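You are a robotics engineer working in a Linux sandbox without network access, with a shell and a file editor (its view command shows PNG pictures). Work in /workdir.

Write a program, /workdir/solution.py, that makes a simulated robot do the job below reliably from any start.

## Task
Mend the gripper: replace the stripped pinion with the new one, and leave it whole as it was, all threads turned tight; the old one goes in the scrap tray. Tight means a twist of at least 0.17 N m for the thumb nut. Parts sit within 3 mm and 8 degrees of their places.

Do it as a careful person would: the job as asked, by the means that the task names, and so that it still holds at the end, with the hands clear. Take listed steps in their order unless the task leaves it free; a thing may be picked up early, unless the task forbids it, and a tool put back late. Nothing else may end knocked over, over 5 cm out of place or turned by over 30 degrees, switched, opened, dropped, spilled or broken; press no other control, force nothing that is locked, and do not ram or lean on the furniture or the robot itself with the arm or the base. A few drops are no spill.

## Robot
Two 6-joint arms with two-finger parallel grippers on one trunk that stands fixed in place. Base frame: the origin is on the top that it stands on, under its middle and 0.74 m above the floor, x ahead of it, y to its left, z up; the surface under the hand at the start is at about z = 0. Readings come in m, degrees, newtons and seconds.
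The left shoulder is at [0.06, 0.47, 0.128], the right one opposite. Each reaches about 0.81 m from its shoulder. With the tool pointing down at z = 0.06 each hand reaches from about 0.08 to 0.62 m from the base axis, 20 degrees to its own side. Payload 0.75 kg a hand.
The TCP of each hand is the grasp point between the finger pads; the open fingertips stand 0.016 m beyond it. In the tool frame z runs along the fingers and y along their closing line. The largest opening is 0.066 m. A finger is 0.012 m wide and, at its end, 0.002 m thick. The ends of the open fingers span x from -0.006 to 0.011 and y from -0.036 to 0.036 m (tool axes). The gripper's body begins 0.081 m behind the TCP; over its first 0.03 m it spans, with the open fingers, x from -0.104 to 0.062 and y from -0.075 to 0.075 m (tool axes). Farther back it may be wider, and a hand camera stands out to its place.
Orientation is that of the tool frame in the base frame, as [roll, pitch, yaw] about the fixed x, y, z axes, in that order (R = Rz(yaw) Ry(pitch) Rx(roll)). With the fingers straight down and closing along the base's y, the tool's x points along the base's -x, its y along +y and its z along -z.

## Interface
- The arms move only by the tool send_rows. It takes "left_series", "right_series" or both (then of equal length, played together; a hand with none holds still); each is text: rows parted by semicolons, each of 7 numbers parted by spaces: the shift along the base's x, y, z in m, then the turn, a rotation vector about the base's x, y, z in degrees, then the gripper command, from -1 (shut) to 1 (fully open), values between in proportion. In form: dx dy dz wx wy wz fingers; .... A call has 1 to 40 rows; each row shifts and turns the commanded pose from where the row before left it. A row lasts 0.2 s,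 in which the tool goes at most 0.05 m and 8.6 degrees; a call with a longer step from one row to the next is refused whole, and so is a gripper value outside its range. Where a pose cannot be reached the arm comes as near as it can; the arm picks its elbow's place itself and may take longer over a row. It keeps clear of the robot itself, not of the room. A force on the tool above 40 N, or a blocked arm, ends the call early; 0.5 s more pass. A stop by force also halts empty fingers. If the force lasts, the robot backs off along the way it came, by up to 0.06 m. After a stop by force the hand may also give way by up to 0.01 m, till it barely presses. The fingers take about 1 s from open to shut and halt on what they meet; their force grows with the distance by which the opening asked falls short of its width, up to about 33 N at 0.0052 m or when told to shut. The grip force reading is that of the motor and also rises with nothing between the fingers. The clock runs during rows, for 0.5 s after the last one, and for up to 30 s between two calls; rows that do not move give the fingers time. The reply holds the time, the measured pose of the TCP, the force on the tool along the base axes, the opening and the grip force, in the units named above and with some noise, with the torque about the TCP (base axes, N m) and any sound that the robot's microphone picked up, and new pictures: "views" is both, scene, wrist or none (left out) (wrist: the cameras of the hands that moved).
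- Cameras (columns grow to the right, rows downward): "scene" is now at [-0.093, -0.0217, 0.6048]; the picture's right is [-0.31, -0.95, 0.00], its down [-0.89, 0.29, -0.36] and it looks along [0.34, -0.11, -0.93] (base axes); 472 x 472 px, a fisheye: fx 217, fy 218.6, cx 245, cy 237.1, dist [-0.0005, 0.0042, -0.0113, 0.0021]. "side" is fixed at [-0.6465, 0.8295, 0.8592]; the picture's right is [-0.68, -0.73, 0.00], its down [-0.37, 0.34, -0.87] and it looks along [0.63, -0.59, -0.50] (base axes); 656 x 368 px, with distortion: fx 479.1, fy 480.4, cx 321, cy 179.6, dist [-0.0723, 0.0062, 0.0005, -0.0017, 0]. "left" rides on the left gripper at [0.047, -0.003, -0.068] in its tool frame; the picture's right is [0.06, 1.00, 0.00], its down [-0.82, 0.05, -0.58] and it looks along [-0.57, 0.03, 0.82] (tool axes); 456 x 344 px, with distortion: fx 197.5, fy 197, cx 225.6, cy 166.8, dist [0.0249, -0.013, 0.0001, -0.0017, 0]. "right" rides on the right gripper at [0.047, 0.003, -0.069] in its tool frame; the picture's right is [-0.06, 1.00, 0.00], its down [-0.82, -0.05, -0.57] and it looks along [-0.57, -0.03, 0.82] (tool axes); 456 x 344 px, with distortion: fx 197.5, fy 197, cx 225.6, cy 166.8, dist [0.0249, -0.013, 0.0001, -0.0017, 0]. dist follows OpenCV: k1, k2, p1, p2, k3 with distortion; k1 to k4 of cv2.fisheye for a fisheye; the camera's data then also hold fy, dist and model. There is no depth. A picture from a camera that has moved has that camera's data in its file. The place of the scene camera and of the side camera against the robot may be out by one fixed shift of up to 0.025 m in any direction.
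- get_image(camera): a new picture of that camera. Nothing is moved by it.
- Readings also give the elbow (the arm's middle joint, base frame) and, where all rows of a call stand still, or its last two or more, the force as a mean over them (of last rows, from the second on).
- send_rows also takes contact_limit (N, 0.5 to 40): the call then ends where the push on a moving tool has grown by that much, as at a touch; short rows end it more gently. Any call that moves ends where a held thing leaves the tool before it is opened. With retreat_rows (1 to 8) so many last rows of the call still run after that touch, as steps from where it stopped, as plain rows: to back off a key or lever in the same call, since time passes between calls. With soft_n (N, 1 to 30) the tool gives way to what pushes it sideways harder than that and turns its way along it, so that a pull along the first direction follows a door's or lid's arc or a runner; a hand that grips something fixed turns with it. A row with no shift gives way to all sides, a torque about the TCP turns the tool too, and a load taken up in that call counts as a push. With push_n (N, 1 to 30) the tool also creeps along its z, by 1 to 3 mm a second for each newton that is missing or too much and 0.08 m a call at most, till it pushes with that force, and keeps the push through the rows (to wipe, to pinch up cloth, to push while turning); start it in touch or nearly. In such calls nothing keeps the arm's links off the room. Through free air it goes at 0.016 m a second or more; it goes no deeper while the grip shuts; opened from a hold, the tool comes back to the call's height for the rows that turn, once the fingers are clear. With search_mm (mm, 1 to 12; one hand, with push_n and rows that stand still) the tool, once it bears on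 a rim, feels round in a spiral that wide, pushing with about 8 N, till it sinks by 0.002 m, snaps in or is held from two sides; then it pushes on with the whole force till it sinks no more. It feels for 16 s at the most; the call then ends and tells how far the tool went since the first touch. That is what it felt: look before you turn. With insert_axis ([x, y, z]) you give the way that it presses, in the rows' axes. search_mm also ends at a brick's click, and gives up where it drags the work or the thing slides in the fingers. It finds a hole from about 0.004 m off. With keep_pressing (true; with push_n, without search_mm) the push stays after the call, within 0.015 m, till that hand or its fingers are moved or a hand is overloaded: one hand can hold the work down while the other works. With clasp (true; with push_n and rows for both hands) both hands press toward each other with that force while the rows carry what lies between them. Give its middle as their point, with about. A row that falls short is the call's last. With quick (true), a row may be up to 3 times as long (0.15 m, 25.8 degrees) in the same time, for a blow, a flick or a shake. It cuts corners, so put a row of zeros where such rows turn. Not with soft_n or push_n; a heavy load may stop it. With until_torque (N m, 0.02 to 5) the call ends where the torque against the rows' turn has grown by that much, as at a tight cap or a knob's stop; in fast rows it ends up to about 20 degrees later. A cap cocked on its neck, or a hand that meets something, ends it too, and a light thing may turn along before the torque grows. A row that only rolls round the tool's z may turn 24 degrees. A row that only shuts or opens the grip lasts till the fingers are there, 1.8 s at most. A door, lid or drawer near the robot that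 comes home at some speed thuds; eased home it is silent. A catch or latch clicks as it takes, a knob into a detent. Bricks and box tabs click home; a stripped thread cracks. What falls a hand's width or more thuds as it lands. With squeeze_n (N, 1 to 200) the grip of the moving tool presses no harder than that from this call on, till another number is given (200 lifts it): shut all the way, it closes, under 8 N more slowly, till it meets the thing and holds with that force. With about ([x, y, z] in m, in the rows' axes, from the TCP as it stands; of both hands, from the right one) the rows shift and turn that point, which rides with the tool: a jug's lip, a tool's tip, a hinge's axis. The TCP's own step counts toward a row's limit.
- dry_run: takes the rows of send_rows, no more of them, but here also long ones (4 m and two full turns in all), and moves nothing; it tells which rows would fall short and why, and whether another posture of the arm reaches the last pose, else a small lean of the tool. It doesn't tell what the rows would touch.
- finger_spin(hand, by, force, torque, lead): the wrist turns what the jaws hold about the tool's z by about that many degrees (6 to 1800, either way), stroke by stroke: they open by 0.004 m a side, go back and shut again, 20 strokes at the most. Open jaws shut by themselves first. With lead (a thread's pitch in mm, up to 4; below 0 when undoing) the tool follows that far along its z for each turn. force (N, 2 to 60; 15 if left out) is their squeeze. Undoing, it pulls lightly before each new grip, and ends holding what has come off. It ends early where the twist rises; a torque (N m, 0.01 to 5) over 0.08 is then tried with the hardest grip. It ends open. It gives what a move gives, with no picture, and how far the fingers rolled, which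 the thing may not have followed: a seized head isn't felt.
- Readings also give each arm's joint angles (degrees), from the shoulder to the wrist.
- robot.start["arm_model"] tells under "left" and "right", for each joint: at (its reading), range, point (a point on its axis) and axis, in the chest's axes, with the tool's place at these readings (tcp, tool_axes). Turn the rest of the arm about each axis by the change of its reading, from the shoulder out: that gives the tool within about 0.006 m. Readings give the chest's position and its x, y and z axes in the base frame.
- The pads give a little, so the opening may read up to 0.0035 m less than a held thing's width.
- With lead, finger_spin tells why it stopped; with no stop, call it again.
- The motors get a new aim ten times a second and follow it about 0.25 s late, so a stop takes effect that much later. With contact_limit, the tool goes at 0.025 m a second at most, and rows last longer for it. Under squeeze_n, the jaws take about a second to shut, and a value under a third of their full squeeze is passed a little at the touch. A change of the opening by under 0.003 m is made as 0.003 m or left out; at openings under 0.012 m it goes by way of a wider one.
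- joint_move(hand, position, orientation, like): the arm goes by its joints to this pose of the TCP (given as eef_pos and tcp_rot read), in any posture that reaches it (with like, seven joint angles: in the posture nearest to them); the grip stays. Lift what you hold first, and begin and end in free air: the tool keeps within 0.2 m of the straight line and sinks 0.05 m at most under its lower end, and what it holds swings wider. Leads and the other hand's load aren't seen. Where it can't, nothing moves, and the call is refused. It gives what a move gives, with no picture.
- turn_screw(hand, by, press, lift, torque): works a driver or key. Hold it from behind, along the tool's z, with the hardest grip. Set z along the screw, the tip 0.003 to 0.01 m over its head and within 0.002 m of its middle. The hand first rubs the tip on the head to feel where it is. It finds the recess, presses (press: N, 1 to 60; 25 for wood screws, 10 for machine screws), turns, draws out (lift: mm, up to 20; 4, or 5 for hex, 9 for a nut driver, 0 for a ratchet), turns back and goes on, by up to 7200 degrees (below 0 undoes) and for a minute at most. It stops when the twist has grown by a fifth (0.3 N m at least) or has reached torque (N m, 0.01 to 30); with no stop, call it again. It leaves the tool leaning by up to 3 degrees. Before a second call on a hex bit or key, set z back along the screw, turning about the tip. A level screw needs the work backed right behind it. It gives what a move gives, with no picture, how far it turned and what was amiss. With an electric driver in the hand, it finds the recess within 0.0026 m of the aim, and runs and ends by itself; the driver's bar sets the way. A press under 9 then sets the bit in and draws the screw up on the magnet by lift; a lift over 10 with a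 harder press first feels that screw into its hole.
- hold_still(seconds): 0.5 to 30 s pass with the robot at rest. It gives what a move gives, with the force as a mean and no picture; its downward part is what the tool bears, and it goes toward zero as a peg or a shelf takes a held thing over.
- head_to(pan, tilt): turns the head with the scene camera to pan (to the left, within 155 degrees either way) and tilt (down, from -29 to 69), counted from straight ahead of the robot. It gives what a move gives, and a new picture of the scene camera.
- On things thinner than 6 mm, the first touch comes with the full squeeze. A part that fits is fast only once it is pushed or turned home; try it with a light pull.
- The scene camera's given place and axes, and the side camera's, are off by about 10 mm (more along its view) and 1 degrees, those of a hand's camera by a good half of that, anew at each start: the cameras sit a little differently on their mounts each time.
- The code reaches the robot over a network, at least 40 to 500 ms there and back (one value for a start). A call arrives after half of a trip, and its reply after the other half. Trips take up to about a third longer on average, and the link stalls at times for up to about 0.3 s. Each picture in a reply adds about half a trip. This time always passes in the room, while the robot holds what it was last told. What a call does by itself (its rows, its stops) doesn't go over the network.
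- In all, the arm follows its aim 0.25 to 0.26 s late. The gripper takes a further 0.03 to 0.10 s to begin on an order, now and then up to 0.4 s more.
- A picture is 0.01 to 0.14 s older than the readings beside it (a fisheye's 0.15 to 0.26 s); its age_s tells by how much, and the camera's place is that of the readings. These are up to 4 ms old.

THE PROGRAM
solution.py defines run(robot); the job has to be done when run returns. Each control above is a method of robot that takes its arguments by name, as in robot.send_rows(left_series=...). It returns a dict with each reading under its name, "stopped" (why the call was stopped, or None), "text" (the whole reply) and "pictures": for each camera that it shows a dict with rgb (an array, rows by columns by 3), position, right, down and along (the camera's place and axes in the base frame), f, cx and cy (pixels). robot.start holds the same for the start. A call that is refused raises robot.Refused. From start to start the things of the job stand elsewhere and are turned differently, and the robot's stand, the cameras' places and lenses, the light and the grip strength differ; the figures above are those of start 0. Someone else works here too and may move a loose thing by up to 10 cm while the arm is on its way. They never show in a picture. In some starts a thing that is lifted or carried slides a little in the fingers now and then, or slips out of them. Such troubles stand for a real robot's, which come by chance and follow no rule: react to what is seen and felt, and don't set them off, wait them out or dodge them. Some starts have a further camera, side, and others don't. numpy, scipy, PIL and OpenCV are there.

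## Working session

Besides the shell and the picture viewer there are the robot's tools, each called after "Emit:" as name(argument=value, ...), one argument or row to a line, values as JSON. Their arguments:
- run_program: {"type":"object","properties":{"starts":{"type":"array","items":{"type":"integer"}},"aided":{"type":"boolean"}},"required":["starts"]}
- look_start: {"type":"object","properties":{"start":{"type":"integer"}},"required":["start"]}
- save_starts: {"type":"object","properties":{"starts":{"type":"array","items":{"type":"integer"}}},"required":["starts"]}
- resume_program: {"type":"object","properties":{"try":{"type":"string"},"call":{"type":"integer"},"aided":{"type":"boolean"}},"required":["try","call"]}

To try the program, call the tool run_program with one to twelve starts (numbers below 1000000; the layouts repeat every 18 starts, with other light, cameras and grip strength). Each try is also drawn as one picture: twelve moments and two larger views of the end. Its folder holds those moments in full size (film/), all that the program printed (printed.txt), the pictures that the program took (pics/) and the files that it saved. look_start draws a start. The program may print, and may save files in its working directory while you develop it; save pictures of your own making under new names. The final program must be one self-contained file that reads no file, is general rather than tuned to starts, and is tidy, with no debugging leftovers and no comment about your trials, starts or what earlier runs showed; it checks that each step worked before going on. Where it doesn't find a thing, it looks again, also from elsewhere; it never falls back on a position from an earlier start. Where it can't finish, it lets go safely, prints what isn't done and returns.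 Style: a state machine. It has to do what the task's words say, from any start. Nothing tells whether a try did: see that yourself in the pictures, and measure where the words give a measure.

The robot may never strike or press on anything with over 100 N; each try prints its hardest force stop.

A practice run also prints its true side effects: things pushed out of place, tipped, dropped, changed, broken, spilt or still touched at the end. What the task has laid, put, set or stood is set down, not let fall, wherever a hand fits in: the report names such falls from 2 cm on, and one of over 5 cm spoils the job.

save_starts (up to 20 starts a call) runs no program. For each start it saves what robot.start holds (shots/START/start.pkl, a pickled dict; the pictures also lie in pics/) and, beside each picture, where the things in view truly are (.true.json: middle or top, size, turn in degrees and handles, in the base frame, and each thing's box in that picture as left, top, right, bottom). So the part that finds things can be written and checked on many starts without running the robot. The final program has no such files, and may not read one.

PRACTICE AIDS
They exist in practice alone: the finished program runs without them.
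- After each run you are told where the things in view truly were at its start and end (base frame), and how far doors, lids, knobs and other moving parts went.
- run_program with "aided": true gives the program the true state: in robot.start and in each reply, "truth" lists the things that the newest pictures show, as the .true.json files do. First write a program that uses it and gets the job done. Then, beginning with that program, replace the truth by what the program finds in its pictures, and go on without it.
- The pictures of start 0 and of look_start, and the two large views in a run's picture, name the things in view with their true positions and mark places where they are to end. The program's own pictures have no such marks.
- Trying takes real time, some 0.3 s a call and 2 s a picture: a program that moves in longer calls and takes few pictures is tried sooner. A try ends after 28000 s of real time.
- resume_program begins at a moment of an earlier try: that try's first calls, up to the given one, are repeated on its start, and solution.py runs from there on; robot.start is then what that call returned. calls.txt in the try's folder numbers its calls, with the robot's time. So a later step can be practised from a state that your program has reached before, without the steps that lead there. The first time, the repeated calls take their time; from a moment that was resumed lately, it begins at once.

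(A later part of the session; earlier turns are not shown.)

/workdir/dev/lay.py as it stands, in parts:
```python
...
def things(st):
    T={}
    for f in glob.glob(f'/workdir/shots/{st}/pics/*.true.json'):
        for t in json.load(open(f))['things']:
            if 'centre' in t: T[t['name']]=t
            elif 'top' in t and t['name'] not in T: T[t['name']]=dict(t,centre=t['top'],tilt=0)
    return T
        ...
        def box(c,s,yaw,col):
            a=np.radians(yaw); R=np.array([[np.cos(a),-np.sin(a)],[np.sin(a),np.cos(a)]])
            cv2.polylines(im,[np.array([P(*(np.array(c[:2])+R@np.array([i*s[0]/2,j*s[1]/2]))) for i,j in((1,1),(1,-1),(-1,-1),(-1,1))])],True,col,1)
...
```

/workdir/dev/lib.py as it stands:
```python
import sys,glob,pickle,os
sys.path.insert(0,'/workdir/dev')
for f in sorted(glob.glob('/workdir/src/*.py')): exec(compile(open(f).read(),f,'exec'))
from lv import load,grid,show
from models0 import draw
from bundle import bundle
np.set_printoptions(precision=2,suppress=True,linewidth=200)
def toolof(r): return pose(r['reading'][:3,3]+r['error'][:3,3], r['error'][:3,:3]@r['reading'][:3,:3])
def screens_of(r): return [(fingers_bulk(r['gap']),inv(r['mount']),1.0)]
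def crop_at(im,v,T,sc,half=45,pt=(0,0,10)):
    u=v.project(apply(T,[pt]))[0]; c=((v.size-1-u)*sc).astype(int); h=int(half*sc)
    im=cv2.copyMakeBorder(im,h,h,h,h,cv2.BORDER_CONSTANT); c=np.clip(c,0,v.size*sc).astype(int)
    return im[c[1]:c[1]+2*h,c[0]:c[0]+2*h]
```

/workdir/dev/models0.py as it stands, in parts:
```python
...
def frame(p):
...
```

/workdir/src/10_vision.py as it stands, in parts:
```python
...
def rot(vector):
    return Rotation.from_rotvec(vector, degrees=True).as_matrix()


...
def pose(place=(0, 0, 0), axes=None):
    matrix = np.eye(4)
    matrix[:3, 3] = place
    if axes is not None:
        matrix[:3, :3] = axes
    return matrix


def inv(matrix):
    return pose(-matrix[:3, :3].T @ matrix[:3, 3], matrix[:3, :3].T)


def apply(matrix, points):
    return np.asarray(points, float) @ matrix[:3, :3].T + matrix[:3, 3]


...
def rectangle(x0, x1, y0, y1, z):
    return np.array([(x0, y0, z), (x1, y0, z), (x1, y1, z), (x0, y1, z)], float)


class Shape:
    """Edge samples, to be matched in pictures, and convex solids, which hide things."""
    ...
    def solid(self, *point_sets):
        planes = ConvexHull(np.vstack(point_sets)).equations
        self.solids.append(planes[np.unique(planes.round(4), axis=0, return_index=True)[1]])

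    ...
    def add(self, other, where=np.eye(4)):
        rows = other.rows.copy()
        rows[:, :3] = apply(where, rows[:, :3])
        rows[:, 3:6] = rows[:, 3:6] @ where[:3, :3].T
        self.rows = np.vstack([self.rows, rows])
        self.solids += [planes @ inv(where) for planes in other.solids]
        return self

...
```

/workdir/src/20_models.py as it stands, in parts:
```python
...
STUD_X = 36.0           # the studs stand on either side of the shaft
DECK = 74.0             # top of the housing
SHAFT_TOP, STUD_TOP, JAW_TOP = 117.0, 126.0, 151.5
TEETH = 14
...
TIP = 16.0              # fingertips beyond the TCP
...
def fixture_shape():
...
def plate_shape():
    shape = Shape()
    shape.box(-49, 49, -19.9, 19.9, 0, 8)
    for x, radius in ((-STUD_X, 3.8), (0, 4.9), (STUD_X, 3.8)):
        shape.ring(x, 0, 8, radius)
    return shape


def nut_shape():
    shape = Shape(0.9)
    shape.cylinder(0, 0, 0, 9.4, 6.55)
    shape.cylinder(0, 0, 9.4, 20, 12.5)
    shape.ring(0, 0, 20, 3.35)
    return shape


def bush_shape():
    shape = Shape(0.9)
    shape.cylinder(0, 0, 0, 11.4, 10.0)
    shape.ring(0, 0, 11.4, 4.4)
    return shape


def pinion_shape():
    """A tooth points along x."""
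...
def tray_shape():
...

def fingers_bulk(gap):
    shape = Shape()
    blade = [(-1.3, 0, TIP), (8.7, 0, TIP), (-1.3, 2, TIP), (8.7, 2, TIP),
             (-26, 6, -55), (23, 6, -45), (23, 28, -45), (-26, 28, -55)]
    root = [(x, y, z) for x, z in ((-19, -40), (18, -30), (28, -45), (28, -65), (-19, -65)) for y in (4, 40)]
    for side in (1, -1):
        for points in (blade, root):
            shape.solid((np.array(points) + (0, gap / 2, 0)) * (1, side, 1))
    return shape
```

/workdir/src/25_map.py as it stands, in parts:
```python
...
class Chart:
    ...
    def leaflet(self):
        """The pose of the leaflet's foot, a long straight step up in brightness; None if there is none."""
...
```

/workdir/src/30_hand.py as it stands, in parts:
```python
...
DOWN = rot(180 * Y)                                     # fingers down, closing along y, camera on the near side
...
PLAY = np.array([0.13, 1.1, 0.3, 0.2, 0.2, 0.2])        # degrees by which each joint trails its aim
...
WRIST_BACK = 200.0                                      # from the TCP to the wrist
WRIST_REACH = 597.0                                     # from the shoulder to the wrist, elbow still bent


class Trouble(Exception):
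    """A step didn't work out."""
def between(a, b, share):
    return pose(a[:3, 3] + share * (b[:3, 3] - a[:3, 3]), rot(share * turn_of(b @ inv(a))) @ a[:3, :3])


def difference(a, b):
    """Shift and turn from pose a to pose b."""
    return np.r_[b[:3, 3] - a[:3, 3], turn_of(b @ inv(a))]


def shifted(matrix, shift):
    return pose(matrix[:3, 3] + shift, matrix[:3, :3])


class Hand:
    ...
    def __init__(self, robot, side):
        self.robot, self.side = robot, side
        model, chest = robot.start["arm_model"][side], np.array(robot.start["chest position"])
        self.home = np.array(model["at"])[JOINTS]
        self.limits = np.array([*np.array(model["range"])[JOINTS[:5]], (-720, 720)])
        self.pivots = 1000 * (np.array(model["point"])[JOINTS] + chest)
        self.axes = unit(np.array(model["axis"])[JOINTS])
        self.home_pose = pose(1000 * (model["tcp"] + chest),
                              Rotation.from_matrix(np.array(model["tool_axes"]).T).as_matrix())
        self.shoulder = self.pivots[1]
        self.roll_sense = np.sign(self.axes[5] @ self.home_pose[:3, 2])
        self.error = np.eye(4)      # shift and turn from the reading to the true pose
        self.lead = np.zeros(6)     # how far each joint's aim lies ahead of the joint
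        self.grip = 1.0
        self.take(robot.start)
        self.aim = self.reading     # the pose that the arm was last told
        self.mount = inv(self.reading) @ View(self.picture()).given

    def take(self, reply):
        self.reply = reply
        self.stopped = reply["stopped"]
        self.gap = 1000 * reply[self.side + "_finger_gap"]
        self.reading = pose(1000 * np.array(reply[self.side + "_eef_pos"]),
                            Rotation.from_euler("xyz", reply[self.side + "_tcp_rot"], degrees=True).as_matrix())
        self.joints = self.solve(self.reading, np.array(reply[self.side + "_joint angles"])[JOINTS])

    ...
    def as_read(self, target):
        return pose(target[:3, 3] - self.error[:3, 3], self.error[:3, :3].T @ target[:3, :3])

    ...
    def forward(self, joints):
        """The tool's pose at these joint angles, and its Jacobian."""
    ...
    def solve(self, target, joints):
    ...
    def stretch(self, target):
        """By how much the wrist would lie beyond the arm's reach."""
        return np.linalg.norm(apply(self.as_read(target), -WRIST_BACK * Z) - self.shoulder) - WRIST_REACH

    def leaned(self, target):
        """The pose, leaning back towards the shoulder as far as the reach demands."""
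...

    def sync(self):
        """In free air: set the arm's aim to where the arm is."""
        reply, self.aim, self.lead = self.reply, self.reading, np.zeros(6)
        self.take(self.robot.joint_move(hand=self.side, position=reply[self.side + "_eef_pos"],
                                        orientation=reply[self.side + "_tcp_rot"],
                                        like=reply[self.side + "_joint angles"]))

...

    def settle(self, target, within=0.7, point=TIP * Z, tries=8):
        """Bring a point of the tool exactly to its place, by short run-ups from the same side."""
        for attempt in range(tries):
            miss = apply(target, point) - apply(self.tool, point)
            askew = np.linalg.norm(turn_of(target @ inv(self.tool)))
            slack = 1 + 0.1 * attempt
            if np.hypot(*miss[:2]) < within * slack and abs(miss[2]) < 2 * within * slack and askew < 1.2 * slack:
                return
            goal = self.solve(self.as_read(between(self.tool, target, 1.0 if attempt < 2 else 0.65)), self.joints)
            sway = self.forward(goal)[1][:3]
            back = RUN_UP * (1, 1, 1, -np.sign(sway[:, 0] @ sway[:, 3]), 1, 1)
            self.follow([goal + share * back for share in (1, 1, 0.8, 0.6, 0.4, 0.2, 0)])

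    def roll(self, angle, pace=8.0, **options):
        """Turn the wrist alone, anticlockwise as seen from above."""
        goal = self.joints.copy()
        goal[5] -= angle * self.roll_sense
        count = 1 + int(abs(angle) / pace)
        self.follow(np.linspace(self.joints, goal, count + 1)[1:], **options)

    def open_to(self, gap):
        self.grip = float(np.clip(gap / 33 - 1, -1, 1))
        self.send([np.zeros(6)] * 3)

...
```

```bash
cd /workdir && export OPENBLAS_NUM_THREADS=1 && python3 - <<'E'
s=open('/workdir/src/30_hand.py').read()
s=s.replace('''        self.lead = np.zeros(6)     # how far each joint's aim lies ahead of the joint
''','''        self.lead = np.zeros(6)     # how far each joint's aim lies ahead of the joint, for its friction
        self.bias = np.zeros(6)     # and how much farther, for the weight that it bears
''')
a=s.index('    def sync(self):'); b=s.index('    def settle(self')
s=s[:a]+'''    def path_to(self, target, pace):
        """Joint angles along the straight way to the pose; the wrist rolls the way that its range allows."""
        begin = self.tool
        twist = np.degrees(np.arctan2(*(inv(begin) @ target)[1::-1, 0]))
        untwisted = target @ pose(axes=rot(-twist * Z))
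        roll = self.solve(self.as_read(self.leaned(untwisted)), self.joints)[5] + self.roll_sense * twist
        twist -= self.roll_sense * 360 * np.round(roll / 360)
        change = difference(begin, untwisted)
        turn = np.hypot(np.linalg.norm(change[3:]), twist)
        count = 2 + int(max(np.linalg.norm(change[:3]) / pace, turn / max(6, pace / 4)))
        path, joints = [], self.joints
        for share in np.arange(1, count + 1) / count:
            on_way = between(begin, untwisted, share) @ pose(axes=rot(share * twist * Z))
            joints = self.solve(self.as_read(self.leaned(on_way)), joints)
            path.append(joints)
        return np.array(path)

    def reaches(self, target):
        if self.stretch(target) > 0 or np.linalg.norm((target[:3, 3] - self.shoulder)[:2]) < NEAREST:
            return False
        goal = self.path_to(target, 200)[-1]
        return abs(goal[5]) < ROLL and abs(difference(self.forward(goal)[0], self.as_read(target))).max() < 0.5

    def send(self, steps):
        """Rows of shifts (mm) and turns."""
        text = "; ".join(" ".join(f"{v:.6f}" for v in (*(step[:3] / 1000), *step[3:], self.grip)) for step in steps)
        self.take(self.robot.send_rows(**{self.side + "_series": text}))
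        for step in steps:
            self.aim = pose(self.aim[:3, 3] + step[:3], rot(step[3:]) @ self.aim[:3, :3])
        if self.stopped or "out of reach" in self.reply["text"]:
            self.aim, self.lead, self.bias = self.reading, np.zeros(6), np.zeros(6)
        if self.stopped:
            raise Trouble(f"the {self.side} arm was stopped: {self.stopped}")

    def follow(self, path, free=True, start=None):
        """Go through these joint angles with the aims leading by the joints' play.

        In free air the lead is let go at the end, lest the arm creep on, and the miss is kept for the next move.
        """
        steps, joints, aim = [], self.joints if start is None else start, self.aim
        for index, then in enumerate([*path, path[-1], path[-1], path[-1]]):
            self.lead = np.clip(self.lead + 10 * (then - joints), -PLAY, PLAY)
            if free and index == len(path) + 2:
                self.lead = 0.2 * self.lead
            joints, before, aim = then, aim, self.forward(then + self.lead + self.bias)[0]
            step = difference(before, aim)
            count = 1 + int(max(np.linalg.norm(step[:3]) / 48, np.linalg.norm(step[3:]) / 8.4))
            steps += [step / count] * count
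        for batch in np.array_split(steps, 1 + (len(steps) - 1) // 40):
            self.send(batch)
        if free:
            self.bias = self.solve(self.aim, self.joints) - self.joints - self.lead

    def move(self, target, pace=22.0):
        """Go straight to the pose through free air, by pace mm a row."""
        legs = 1 + int(np.linalg.norm(difference(self.tool, target)[:3]) / 130)
        for leg in np.array_split(self.path_to(target, pace), legs):
            self.follow(leg)

    def feel(self, shift, lag=3.5, step=3.0):
        """Shift the tool in small steps till it lags that far behind; tells how far it got."""
        begin, joints, length = self.tool, self.joints, np.linalg.norm(shift)
        count, gone = int(np.ceil(length / step)), 0.0
        for share in np.arange(1, count + 1) / count:
            before, joints = joints, self.solve(self.as_read(shifted(begin, share * shift)), joints)
            self.follow([(before + joints) / 2, joints], free=False, start=before)
            gone = difference(begin, self.tool)[:3] @ shift / length
            if share * length - gone > lag:
                break
        return gone

    def ease(self):
        """Stop pressing and twisting."""
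        self.lead = np.zeros(6)
        self.follow([self.joints], free=False)

'''+s[b:]
a=s.index('    def roll(self'); b=s.index('    def open_to(')
s=s[:a]+'''    def roll(self, angle, pace=8.0):
        """Turn the wrist alone, anticlockwise as seen from above, and keep whatever else the arm was told."""
        before = self.lead[5]
        self.lead[5] = -np.sign(angle) * self.roll_sense * PLAY[5]
        turn = (self.roll_sense * (self.lead[5] - before) - angle) * self.aim[:3, 2]
        count = 1 + int(abs(angle) / pace)
        self.send([np.r_[0, 0, 0, turn / count]] * count + [np.zeros(6)] * 4)

    def twist(self):
        """The torque against a clockwise roll, with the wrist's own friction."""
        return -np.array(self.reply[self.side + "_wrist_torque"]) @ self.reading[:3, 2]

'''+s[b:]
s=s.replace('''WRIST_REACH = 597.0                                     # from the shoulder to the wrist, elbow still bent
''','''WRIST_REACH = 597.0                                     # from the shoulder to the wrist, elbow still bent
NEAREST = 170.0                                         # from the shoulder's upright axis to the TCP
ROLL = 166.0                                            # how far the wrist may roll either way
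''')
open('/workdir/src/30_hand.py','w').write(s)

s=open('/workdir/src/20_models.py').read()
a=s.index('def fingers_bulk(gap):')
s=s[:a]+'''def finger_corners(gap):
    blade = [(-1.3, 0, TIP), (8.7, 0, TIP), (-1.3, 2, TIP), (8.7, 2, TIP),
             (-26, 6, -55), (23, 6, -45), (23, 28, -45), (-26, 28, -55)]
    root = [(x, y, z) for x, z in ((-19, -40), (18, -30), (28, -45), (28, -80), (-19, -80)) for y in (4, 40)]
    return [(np.array(points) + (0, gap / 2, 0)) * (1, side, 1) for side in (1, -1) for points in (blade, root)]


def fingers_bulk(gap):
    shape = Shape()
    for corners in finger_corners(gap):
        shape.solid(corners)
    return shape


def skin(solids, spacing):
    """Points all over the faces of convex solids, given by their corners."""
    points = [np.vstack(solids)]
    for corners in solids:
        for a, b, c in corners[ConvexHull(corners).simplices]:
            count = 1 + int(np.linalg.norm([b - a, c - a, c - b], axis=1).max() / spacing)
            u, v = np.nonzero(np.add.outer(range(count + 1), range(count + 1)) <= count)
            points.append(a + (np.outer(u, b - a) + np.outer(v, c - a)) / count)
    points = np.vstack(points)
    return points[np.unique(np.round(points / spacing), axis=0, return_index=True)[1]]


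BODY = skin([np.vstack([rectangle(*box[:4], z) for z in box[4:]]) for box in (
    (-40, 35, -76, 76, -115, -80), (-40, 40, -40, 40, -240, -115),
    (-105, -40, -26, 26, -140, -88), (34, 63, -16, 16, -92, -60))], 10.0)
'''
open('/workdir/src/20_models.py','w').write(s)
E
cat > src/40_bench.py <<'E'


# ---------------------------------------------------------------- what stands where

DARK, WHITE, BLUE = (-0.33, -0.33, -0.33), (0.4, 0.35, 0.25), (-1, 0, 1)
RED, YELLOW = (1, -1, 0), (0.6, 0.4, -1)
TRAY_FLOOR = 4.0


class Thing:
    """A loose thing: how it looks, and where it was last seen."""

    def __init__(self, name, shape, size, tint):
        self.name, self.shape, self.tint = name, shape, tint
        self.size = np.array(size, float)
        self.round = size[0] == size[1]
        self.pose = None

    @property
    def middle(self):
        return apply(self.pose, self.size[2] / 2 * Z)


class Part(Thing):
    """A part of the gripper: how it is held, and how it goes on its pin."""

    def __init__(self, name, shape, size, tint, seat, pin_top, width, tips, ahead=2.0, spins=24):
        super().__init__(name, shape, size, tint)
        self.seat, self.pin_top = pose(seat), pin_top
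        self.width = width      # across the faces that the fingers take
        self.tips = tips        # height of the fingertips over its underside
        self.ahead = ahead      # where it lies along the tool's x
        self.spins = spins      # in how many evenly spaced directions it may go on
        self.where = "seat"     # or "loose", "hand", "tray", "lost"
        self.rise = 0.0         # how far above its seat it sits on the pin
        self.hold = None        # its pose in the tool's frame

    @property
    def opening(self):
        return self.width + 14

    @property
    def on_pin(self):
        return shifted(self.seat, self.rise * Z)

    def grip(self, yaw, lean=0.0):
        """The tool's pose on the part, in the part's frame."""
        height = self.tips + 4 + 6 * abs(np.sin(np.radians(lean)))
        return pose(height * Z, rot(yaw * Z) @ rot(lean * Y) @ DOWN) @ pose((-self.ahead, 0, 4 - TIP))


def tilt(matrix, axis=Z):
    """By how many degrees the pose's z leans from the axis."""
    return np.degrees(np.arccos(np.clip(matrix[:3, 2] @ axis, -1, 1)))


def heading(matrix):
    return np.degrees(np.arctan2(matrix[1, 0], matrix[0, 0]))


def block(where, x0, x1, y0, y1, z0, z1):
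    low, high = np.array([(x0, y0, z0), (x1, y1, z1)], float)
    return inv(where @ pose((low + high) / 2)), (high - low) / 2


class Bench:
    """The table and the things on it."""

    def __init__(self):
        nut, pinion = nut_shape(), pinion_shape()
        self.nuts = [Part(name, nut, (25, 25, 20), DARK, (x, 0, 114), STUD_TOP, 25, 6, ahead=0.7)
                     for name, x in (("far thumb nut", STUD_X), ("near thumb nut", -STUD_X))]
        self.plate = Part("bridge plate", plate_shape(), (98, 39.8, 8), BLUE, (0, 0, 106), STUD_TOP, 39.8, 1,
                          ahead=3.0, spins=1)
        self.bush = Part("bush", bush_shape(), (20, 20, 11.4), YELLOW, (0, 0, 94), SHAFT_TOP, 20, 1.5)
        self.old, self.new = (Part(name, pinion, (32, 32, 20), tint, (0, 0, DECK), SHAFT_TOP, 17.9, 10, spins=TEETH)
                              for name, tint in (("stripped pinion", YELLOW), ("new pinion", WHITE)))
        self.new.where = "lost"
        self.parts = [*self.nuts, self.plate, self.bush, self.old, self.new]
        self.tray = Thing("scrap tray", tray_shape(), (130, 100, 32), RED)
        self.bare_fixture = fixture_shape()
        self.fixture = self.leaflet = None

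    def assembly(self):
        """The fixture with the parts that are on it."""
        shape = Shape().add(self.bare_fixture)
        for part in self.parts:
            if part.where == "seat":
                shape.add(part.shape, part.on_pin)
        return shape

    def blocks(self, without=None):
        """Boxes round all that the hand must keep off."""
        blocks = [block(np.eye(4), -26, 26, -26, 26, 0, 700), block(np.eye(4), -48, 48, -48, 48, 0, 45),
                  block(self.fixture, -46, 46, -85, 85, 0, DECK), block(self.fixture, -64, 64, -74, 74, 0, 8)]
        for side in (1, -1):
            half = self.fixture @ pose(axes=rot((90 - 90 * side) * Z))
            blocks += [block(half, *box) for box in ((-16, 16, 54, 81, DECK, 90), (-10, 10, 57, 81, 90, 122),
                                                     (-10, 10, 57, 75, 122, JAW_TOP), (29, 43, -6, 6, DECK, 106),
                                                     (33, 39, -3, 3, 106, STUD_TOP))]
            blocks.append(block(pose((60, 470 * side, 0)), -200, 105, -105, 105, 0, 130))
            if self.tray.pose is not None:
                half = self.tray.pose @ pose(axes=rot((90 - 90 * side) * Z))
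                blocks += [block(half, 59, 68, -53, 53, 0, 33), block(half, -68, 68, 44, 53, 0, 33)]
        if self.leaflet is not None:
            blocks.append(block(self.leaflet @ pose(axes=rot(36 * Y)), -8, 200, -225, 225, 0, 340))
        for part in self.parts:
            where = self.fixture @ part.on_pin if part.where == "seat" else part.pose
            if part is not without and part.where in ("seat", "loose", "tray") and where[2, 3] > DECK * (
                    part.where == "seat") + 25 * (part.where == "seat") - 20:
                x, y = part.size[:2] / 2 * (0.85 if part.round else 1)
                blocks.append(block(where, -x, x, -y, y, 0, part.size[2]))
        return blocks

    def crowding(self, tools, gap, without=None):
        """For each pose of the tool, a cost that grows as the hand nears things; infinite where it touches."""
        blocks, costs = self.blocks(without), []
        fingers = skin(finger_corners(gap), 4.0)
        for tool in tools:
            cost = 0.0
            for points, wanted in ((fingers, 10.0), (BODY, 24.0)):
                gaps = [apply(tool, points)[:, 2].min()] if points is BODY else []
                middle, extent = points.mean(axis=0), np.linalg.norm(np.ptp(points, axis=0))
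                for inward, half in blocks:
                    if np.linalg.norm(np.maximum(abs(apply(inward @ tool, middle)) - half, 0)) < 0.7 * extent + wanted:
                        outside = np.maximum(abs(apply(inward @ tool, points)) - half, 0)
                        gaps.append(np.sqrt(np.einsum("ij,ij->i", outside, outside).min()))
                gaps = np.array(gaps)
                cost += np.inf if (gaps <= 0).any() else 30 * np.sum(np.maximum(1 - gaps / wanted, 0) ** 2)
            costs.append(cost)
        return np.array(costs)
E
python3 - <<'E'
s=open('/workdir/src/40_bench.py').read()
s=s.replace('''            where = self.fixture @ part.on_pin if part.where == "seat" else part.pose
            if part is not without and part.where in ("seat", "loose", "tray") and where[2, 3] > DECK * (
                    part.where == "seat") + 25 * (part.where == "seat") - 20:
                x, y = part.size[:2] / 2 * (0.85 if part.round else 1)
''','''            if part is not without and part.where in ("seat", "loose", "tray") and not self.beneath(part, without):
                x, y = part.size[:2] / 2 * (0.85 if part.round else 1)
                where = self.place_of(part)
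''')
s=s.replace('''    def blocks(self, without=None):''','''    def place_of(self, part):
        return self.fixture @ part.on_pin if part.where == "seat" else part.pose

    @staticmethod
    def beneath(part, other):
        """Whether the part is one that the other rests on when both are in their seats."""
        return other is not None and part.where == "seat" and part.seat[2, 3] < other.seat[2, 3] \\
            and other.where in ("seat", "hand")

    def blocks(self, without=None):''')
open('/workdir/src/40_bench.py','w').write(s)
E
cat > /tmp/a.py <<'E'
exec(open('/workdir/dev/lib.py').read())
from lay import things
import time
B=Bench(); B.fixture=pose((140,30,0)); print(len(BODY),len(skin(finger_corners(32),4.0)))
yaws=np.arange(-90,91,15)
for p in B.parts[:5]:
    t0=time.time(); print(p.name,B.crowding([B.fixture@p.on_pin@p.grip(y) for y in yaws],p.opening,p).round(),round(time.time()-t0,2)); p.where='lost'
for st in (1,2,3,5,6,16):
    B=Bench(); T=things(st); T.update({k:t for k,t in things(st+18).items() if k not in T}); tr=lambda n:np.r_[1000*np.array(T[n]['centre'][:2]),0]
    B.fixture=pose(tr('bridge plate')); ly=T['leaflet']['yaw']+90; B.leaflet=pose(tr('leaflet')-rot(ly*Z)@X*96.5,rot(ly*Z)); B.tray.pose=pose(tr('scrap tray'),rot(T['scrap tray']['yaw']*Z))
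    for p in B.parts: p.where='lost'
    p=B.new; p.where='loose'; p.pose=pose(tr('new pinion')); print('layout',st,p.pose[:2,3],B.fixture[:2,3],B.leaflet[:2,3])
    for lean in (0,-10,10,-20,20): print(lean,B.crowding([p.pose@p.grip(y,lean) for y in np.arange(-180,180,20)],p.opening,p).round())
E
python3 /tmp/a.py
```

```text
1091 2060
far thumb nut [0. 0. 0. 0. 0. 0. 0. 0. 0. 0. 0. 0. 0.] 0.03
near thumb nut [25. 29. inf 30. 10.  5.  4.  5.  3.  0. 13. inf 25.] 0.03
bridge plate [inf inf 43.  0.  9. 25. 30. 25.  9.  0. 43. inf inf] 0.03
bush [57. inf 66.  8. inf inf inf inf inf  8. 66. inf 57.] 0.03
stripped pinion [inf inf inf 40. inf inf 48. inf inf 40. inf inf inf] 0.03
layout 1 [260. 109.] [140.  30.] [345.61 179.06]
0 [46. 60. 19. 32.  0.  1.  0.  0.  3.  2.  3.  1.  0.  0.  0.  0.  0. 14.]
-10 [ 0.  2.  0.  1.  0.  0.  7.  2. 22. 25. 27. 13.  9.  0.  5.  0.  0.  1.]
10 [inf inf 44. inf  0.  9.  0. 16. 24. 25. 13.  0.  0.  0.  0.  6. 17. 23.]
-20 [ 2.  0.  0.  0.  0.  0. 14. 78. 33. inf inf inf 66.  9. 10.  0.  1.  2.]
20 [inf inf inf inf 35. 10. 24. inf inf inf inf 14.  0.  0.  0. 12. inf 48.]
layout 2 [291.  56.] [190. -20.] [394.44  35.43]
0 [ inf  inf  41. 106.  inf  inf  inf  inf  23.   8.   8.   8.  inf  inf  inf  inf  28.  57.]
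-10 [27. inf  9. 12. inf inf inf inf 79. 69. 47. 75. inf inf inf 55.  4. 37.]
10 [inf inf inf inf inf inf 48.  6.  2.  0.  0.  0.  7. inf inf inf inf 83.]
-20 [ 0.  1.  0.  0. inf inf inf inf inf inf inf inf inf inf inf 22.  2.  1.]
20 [inf inf inf inf inf inf 24.  6. 11. 11.  5.  0.  0. inf inf inf inf inf]
layout 3 [286.  71.] [190. -20.] [393.74 -68.27]
0 [inf inf 74. inf inf inf inf inf  9.  9. 10.  8. 17. inf inf inf inf  6.]
-10 [inf 34. 37.  0. 43. inf inf inf inf 79. 62. 49. inf inf inf inf  9.  5.]
10 [inf inf inf inf inf inf inf 16.  0.  0.  0.  0.  0. 36. inf inf inf 58.]
-20 [ 1.  0.  2.  0.  2. inf inf inf inf inf inf inf inf inf inf 42.  0.  1.]
20 [inf inf inf inf inf inf 39.  0.  1.  1.  0.  0.  0.  0. inf inf inf inf]
layout 5 [232.   5.] [140.  30.] [285.63 -60.05]
0 [inf inf inf inf inf inf inf inf inf 55. 66. inf inf inf inf inf inf inf]
-10 [54. 43. inf inf inf inf inf inf inf inf inf inf inf inf inf inf 57. 24.]
10 [inf inf inf inf inf inf inf 87. inf inf inf inf inf inf inf inf inf inf]
-20 [31. 25. 20. inf inf inf inf inf inf inf inf inf inf inf inf inf 18. 25.]
20 [inf inf inf inf inf inf inf inf inf inf inf inf inf inf inf inf inf inf]
layout 6 [279.  19.] [190.  30.] [416.5 -22. ]
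0 [ 54.  inf  inf  inf  inf  inf  inf  inf  inf  inf  inf  inf  inf  inf  inf  inf  inf 112.]
-10 [inf 52. inf inf inf inf inf inf inf inf inf inf inf inf inf inf inf inf]
10 [inf inf inf inf inf inf inf inf inf inf 30. inf inf inf inf inf inf inf]
-20 [ 5.  5.  7. inf inf inf inf inf inf inf inf inf inf inf inf inf 12.  5.]
20 [inf inf inf inf inf inf inf 22. 10.  8. 15. 11. inf inf inf inf inf inf]
layout 16 [314. 184.] [190. -20.] [ 312.87 -112.41]
0 [ 8. 23. 17. 30. 10. 12. inf inf 27. 21. 18. 17. inf  1.  8.  6.  4.  0.]
-10 [inf 23. 13. 17.  0.  1. 27. 15. 11.  0. 22. 18. inf inf inf 30. 22. 13.]
10 [ 0. 15. 18. inf inf inf inf inf inf inf 22. 14.  6.  0.  0.  0.  0.  0.]
-20 [inf 23. 11.  1.  0.  0.  0.  0.  0.  0.  3. 25. inf inf inf inf inf inf]
20 [ 0.  0. 39. inf inf inf inf inf inf inf 22. 13.  0.  0.  0.  0.  0.  0.]
```

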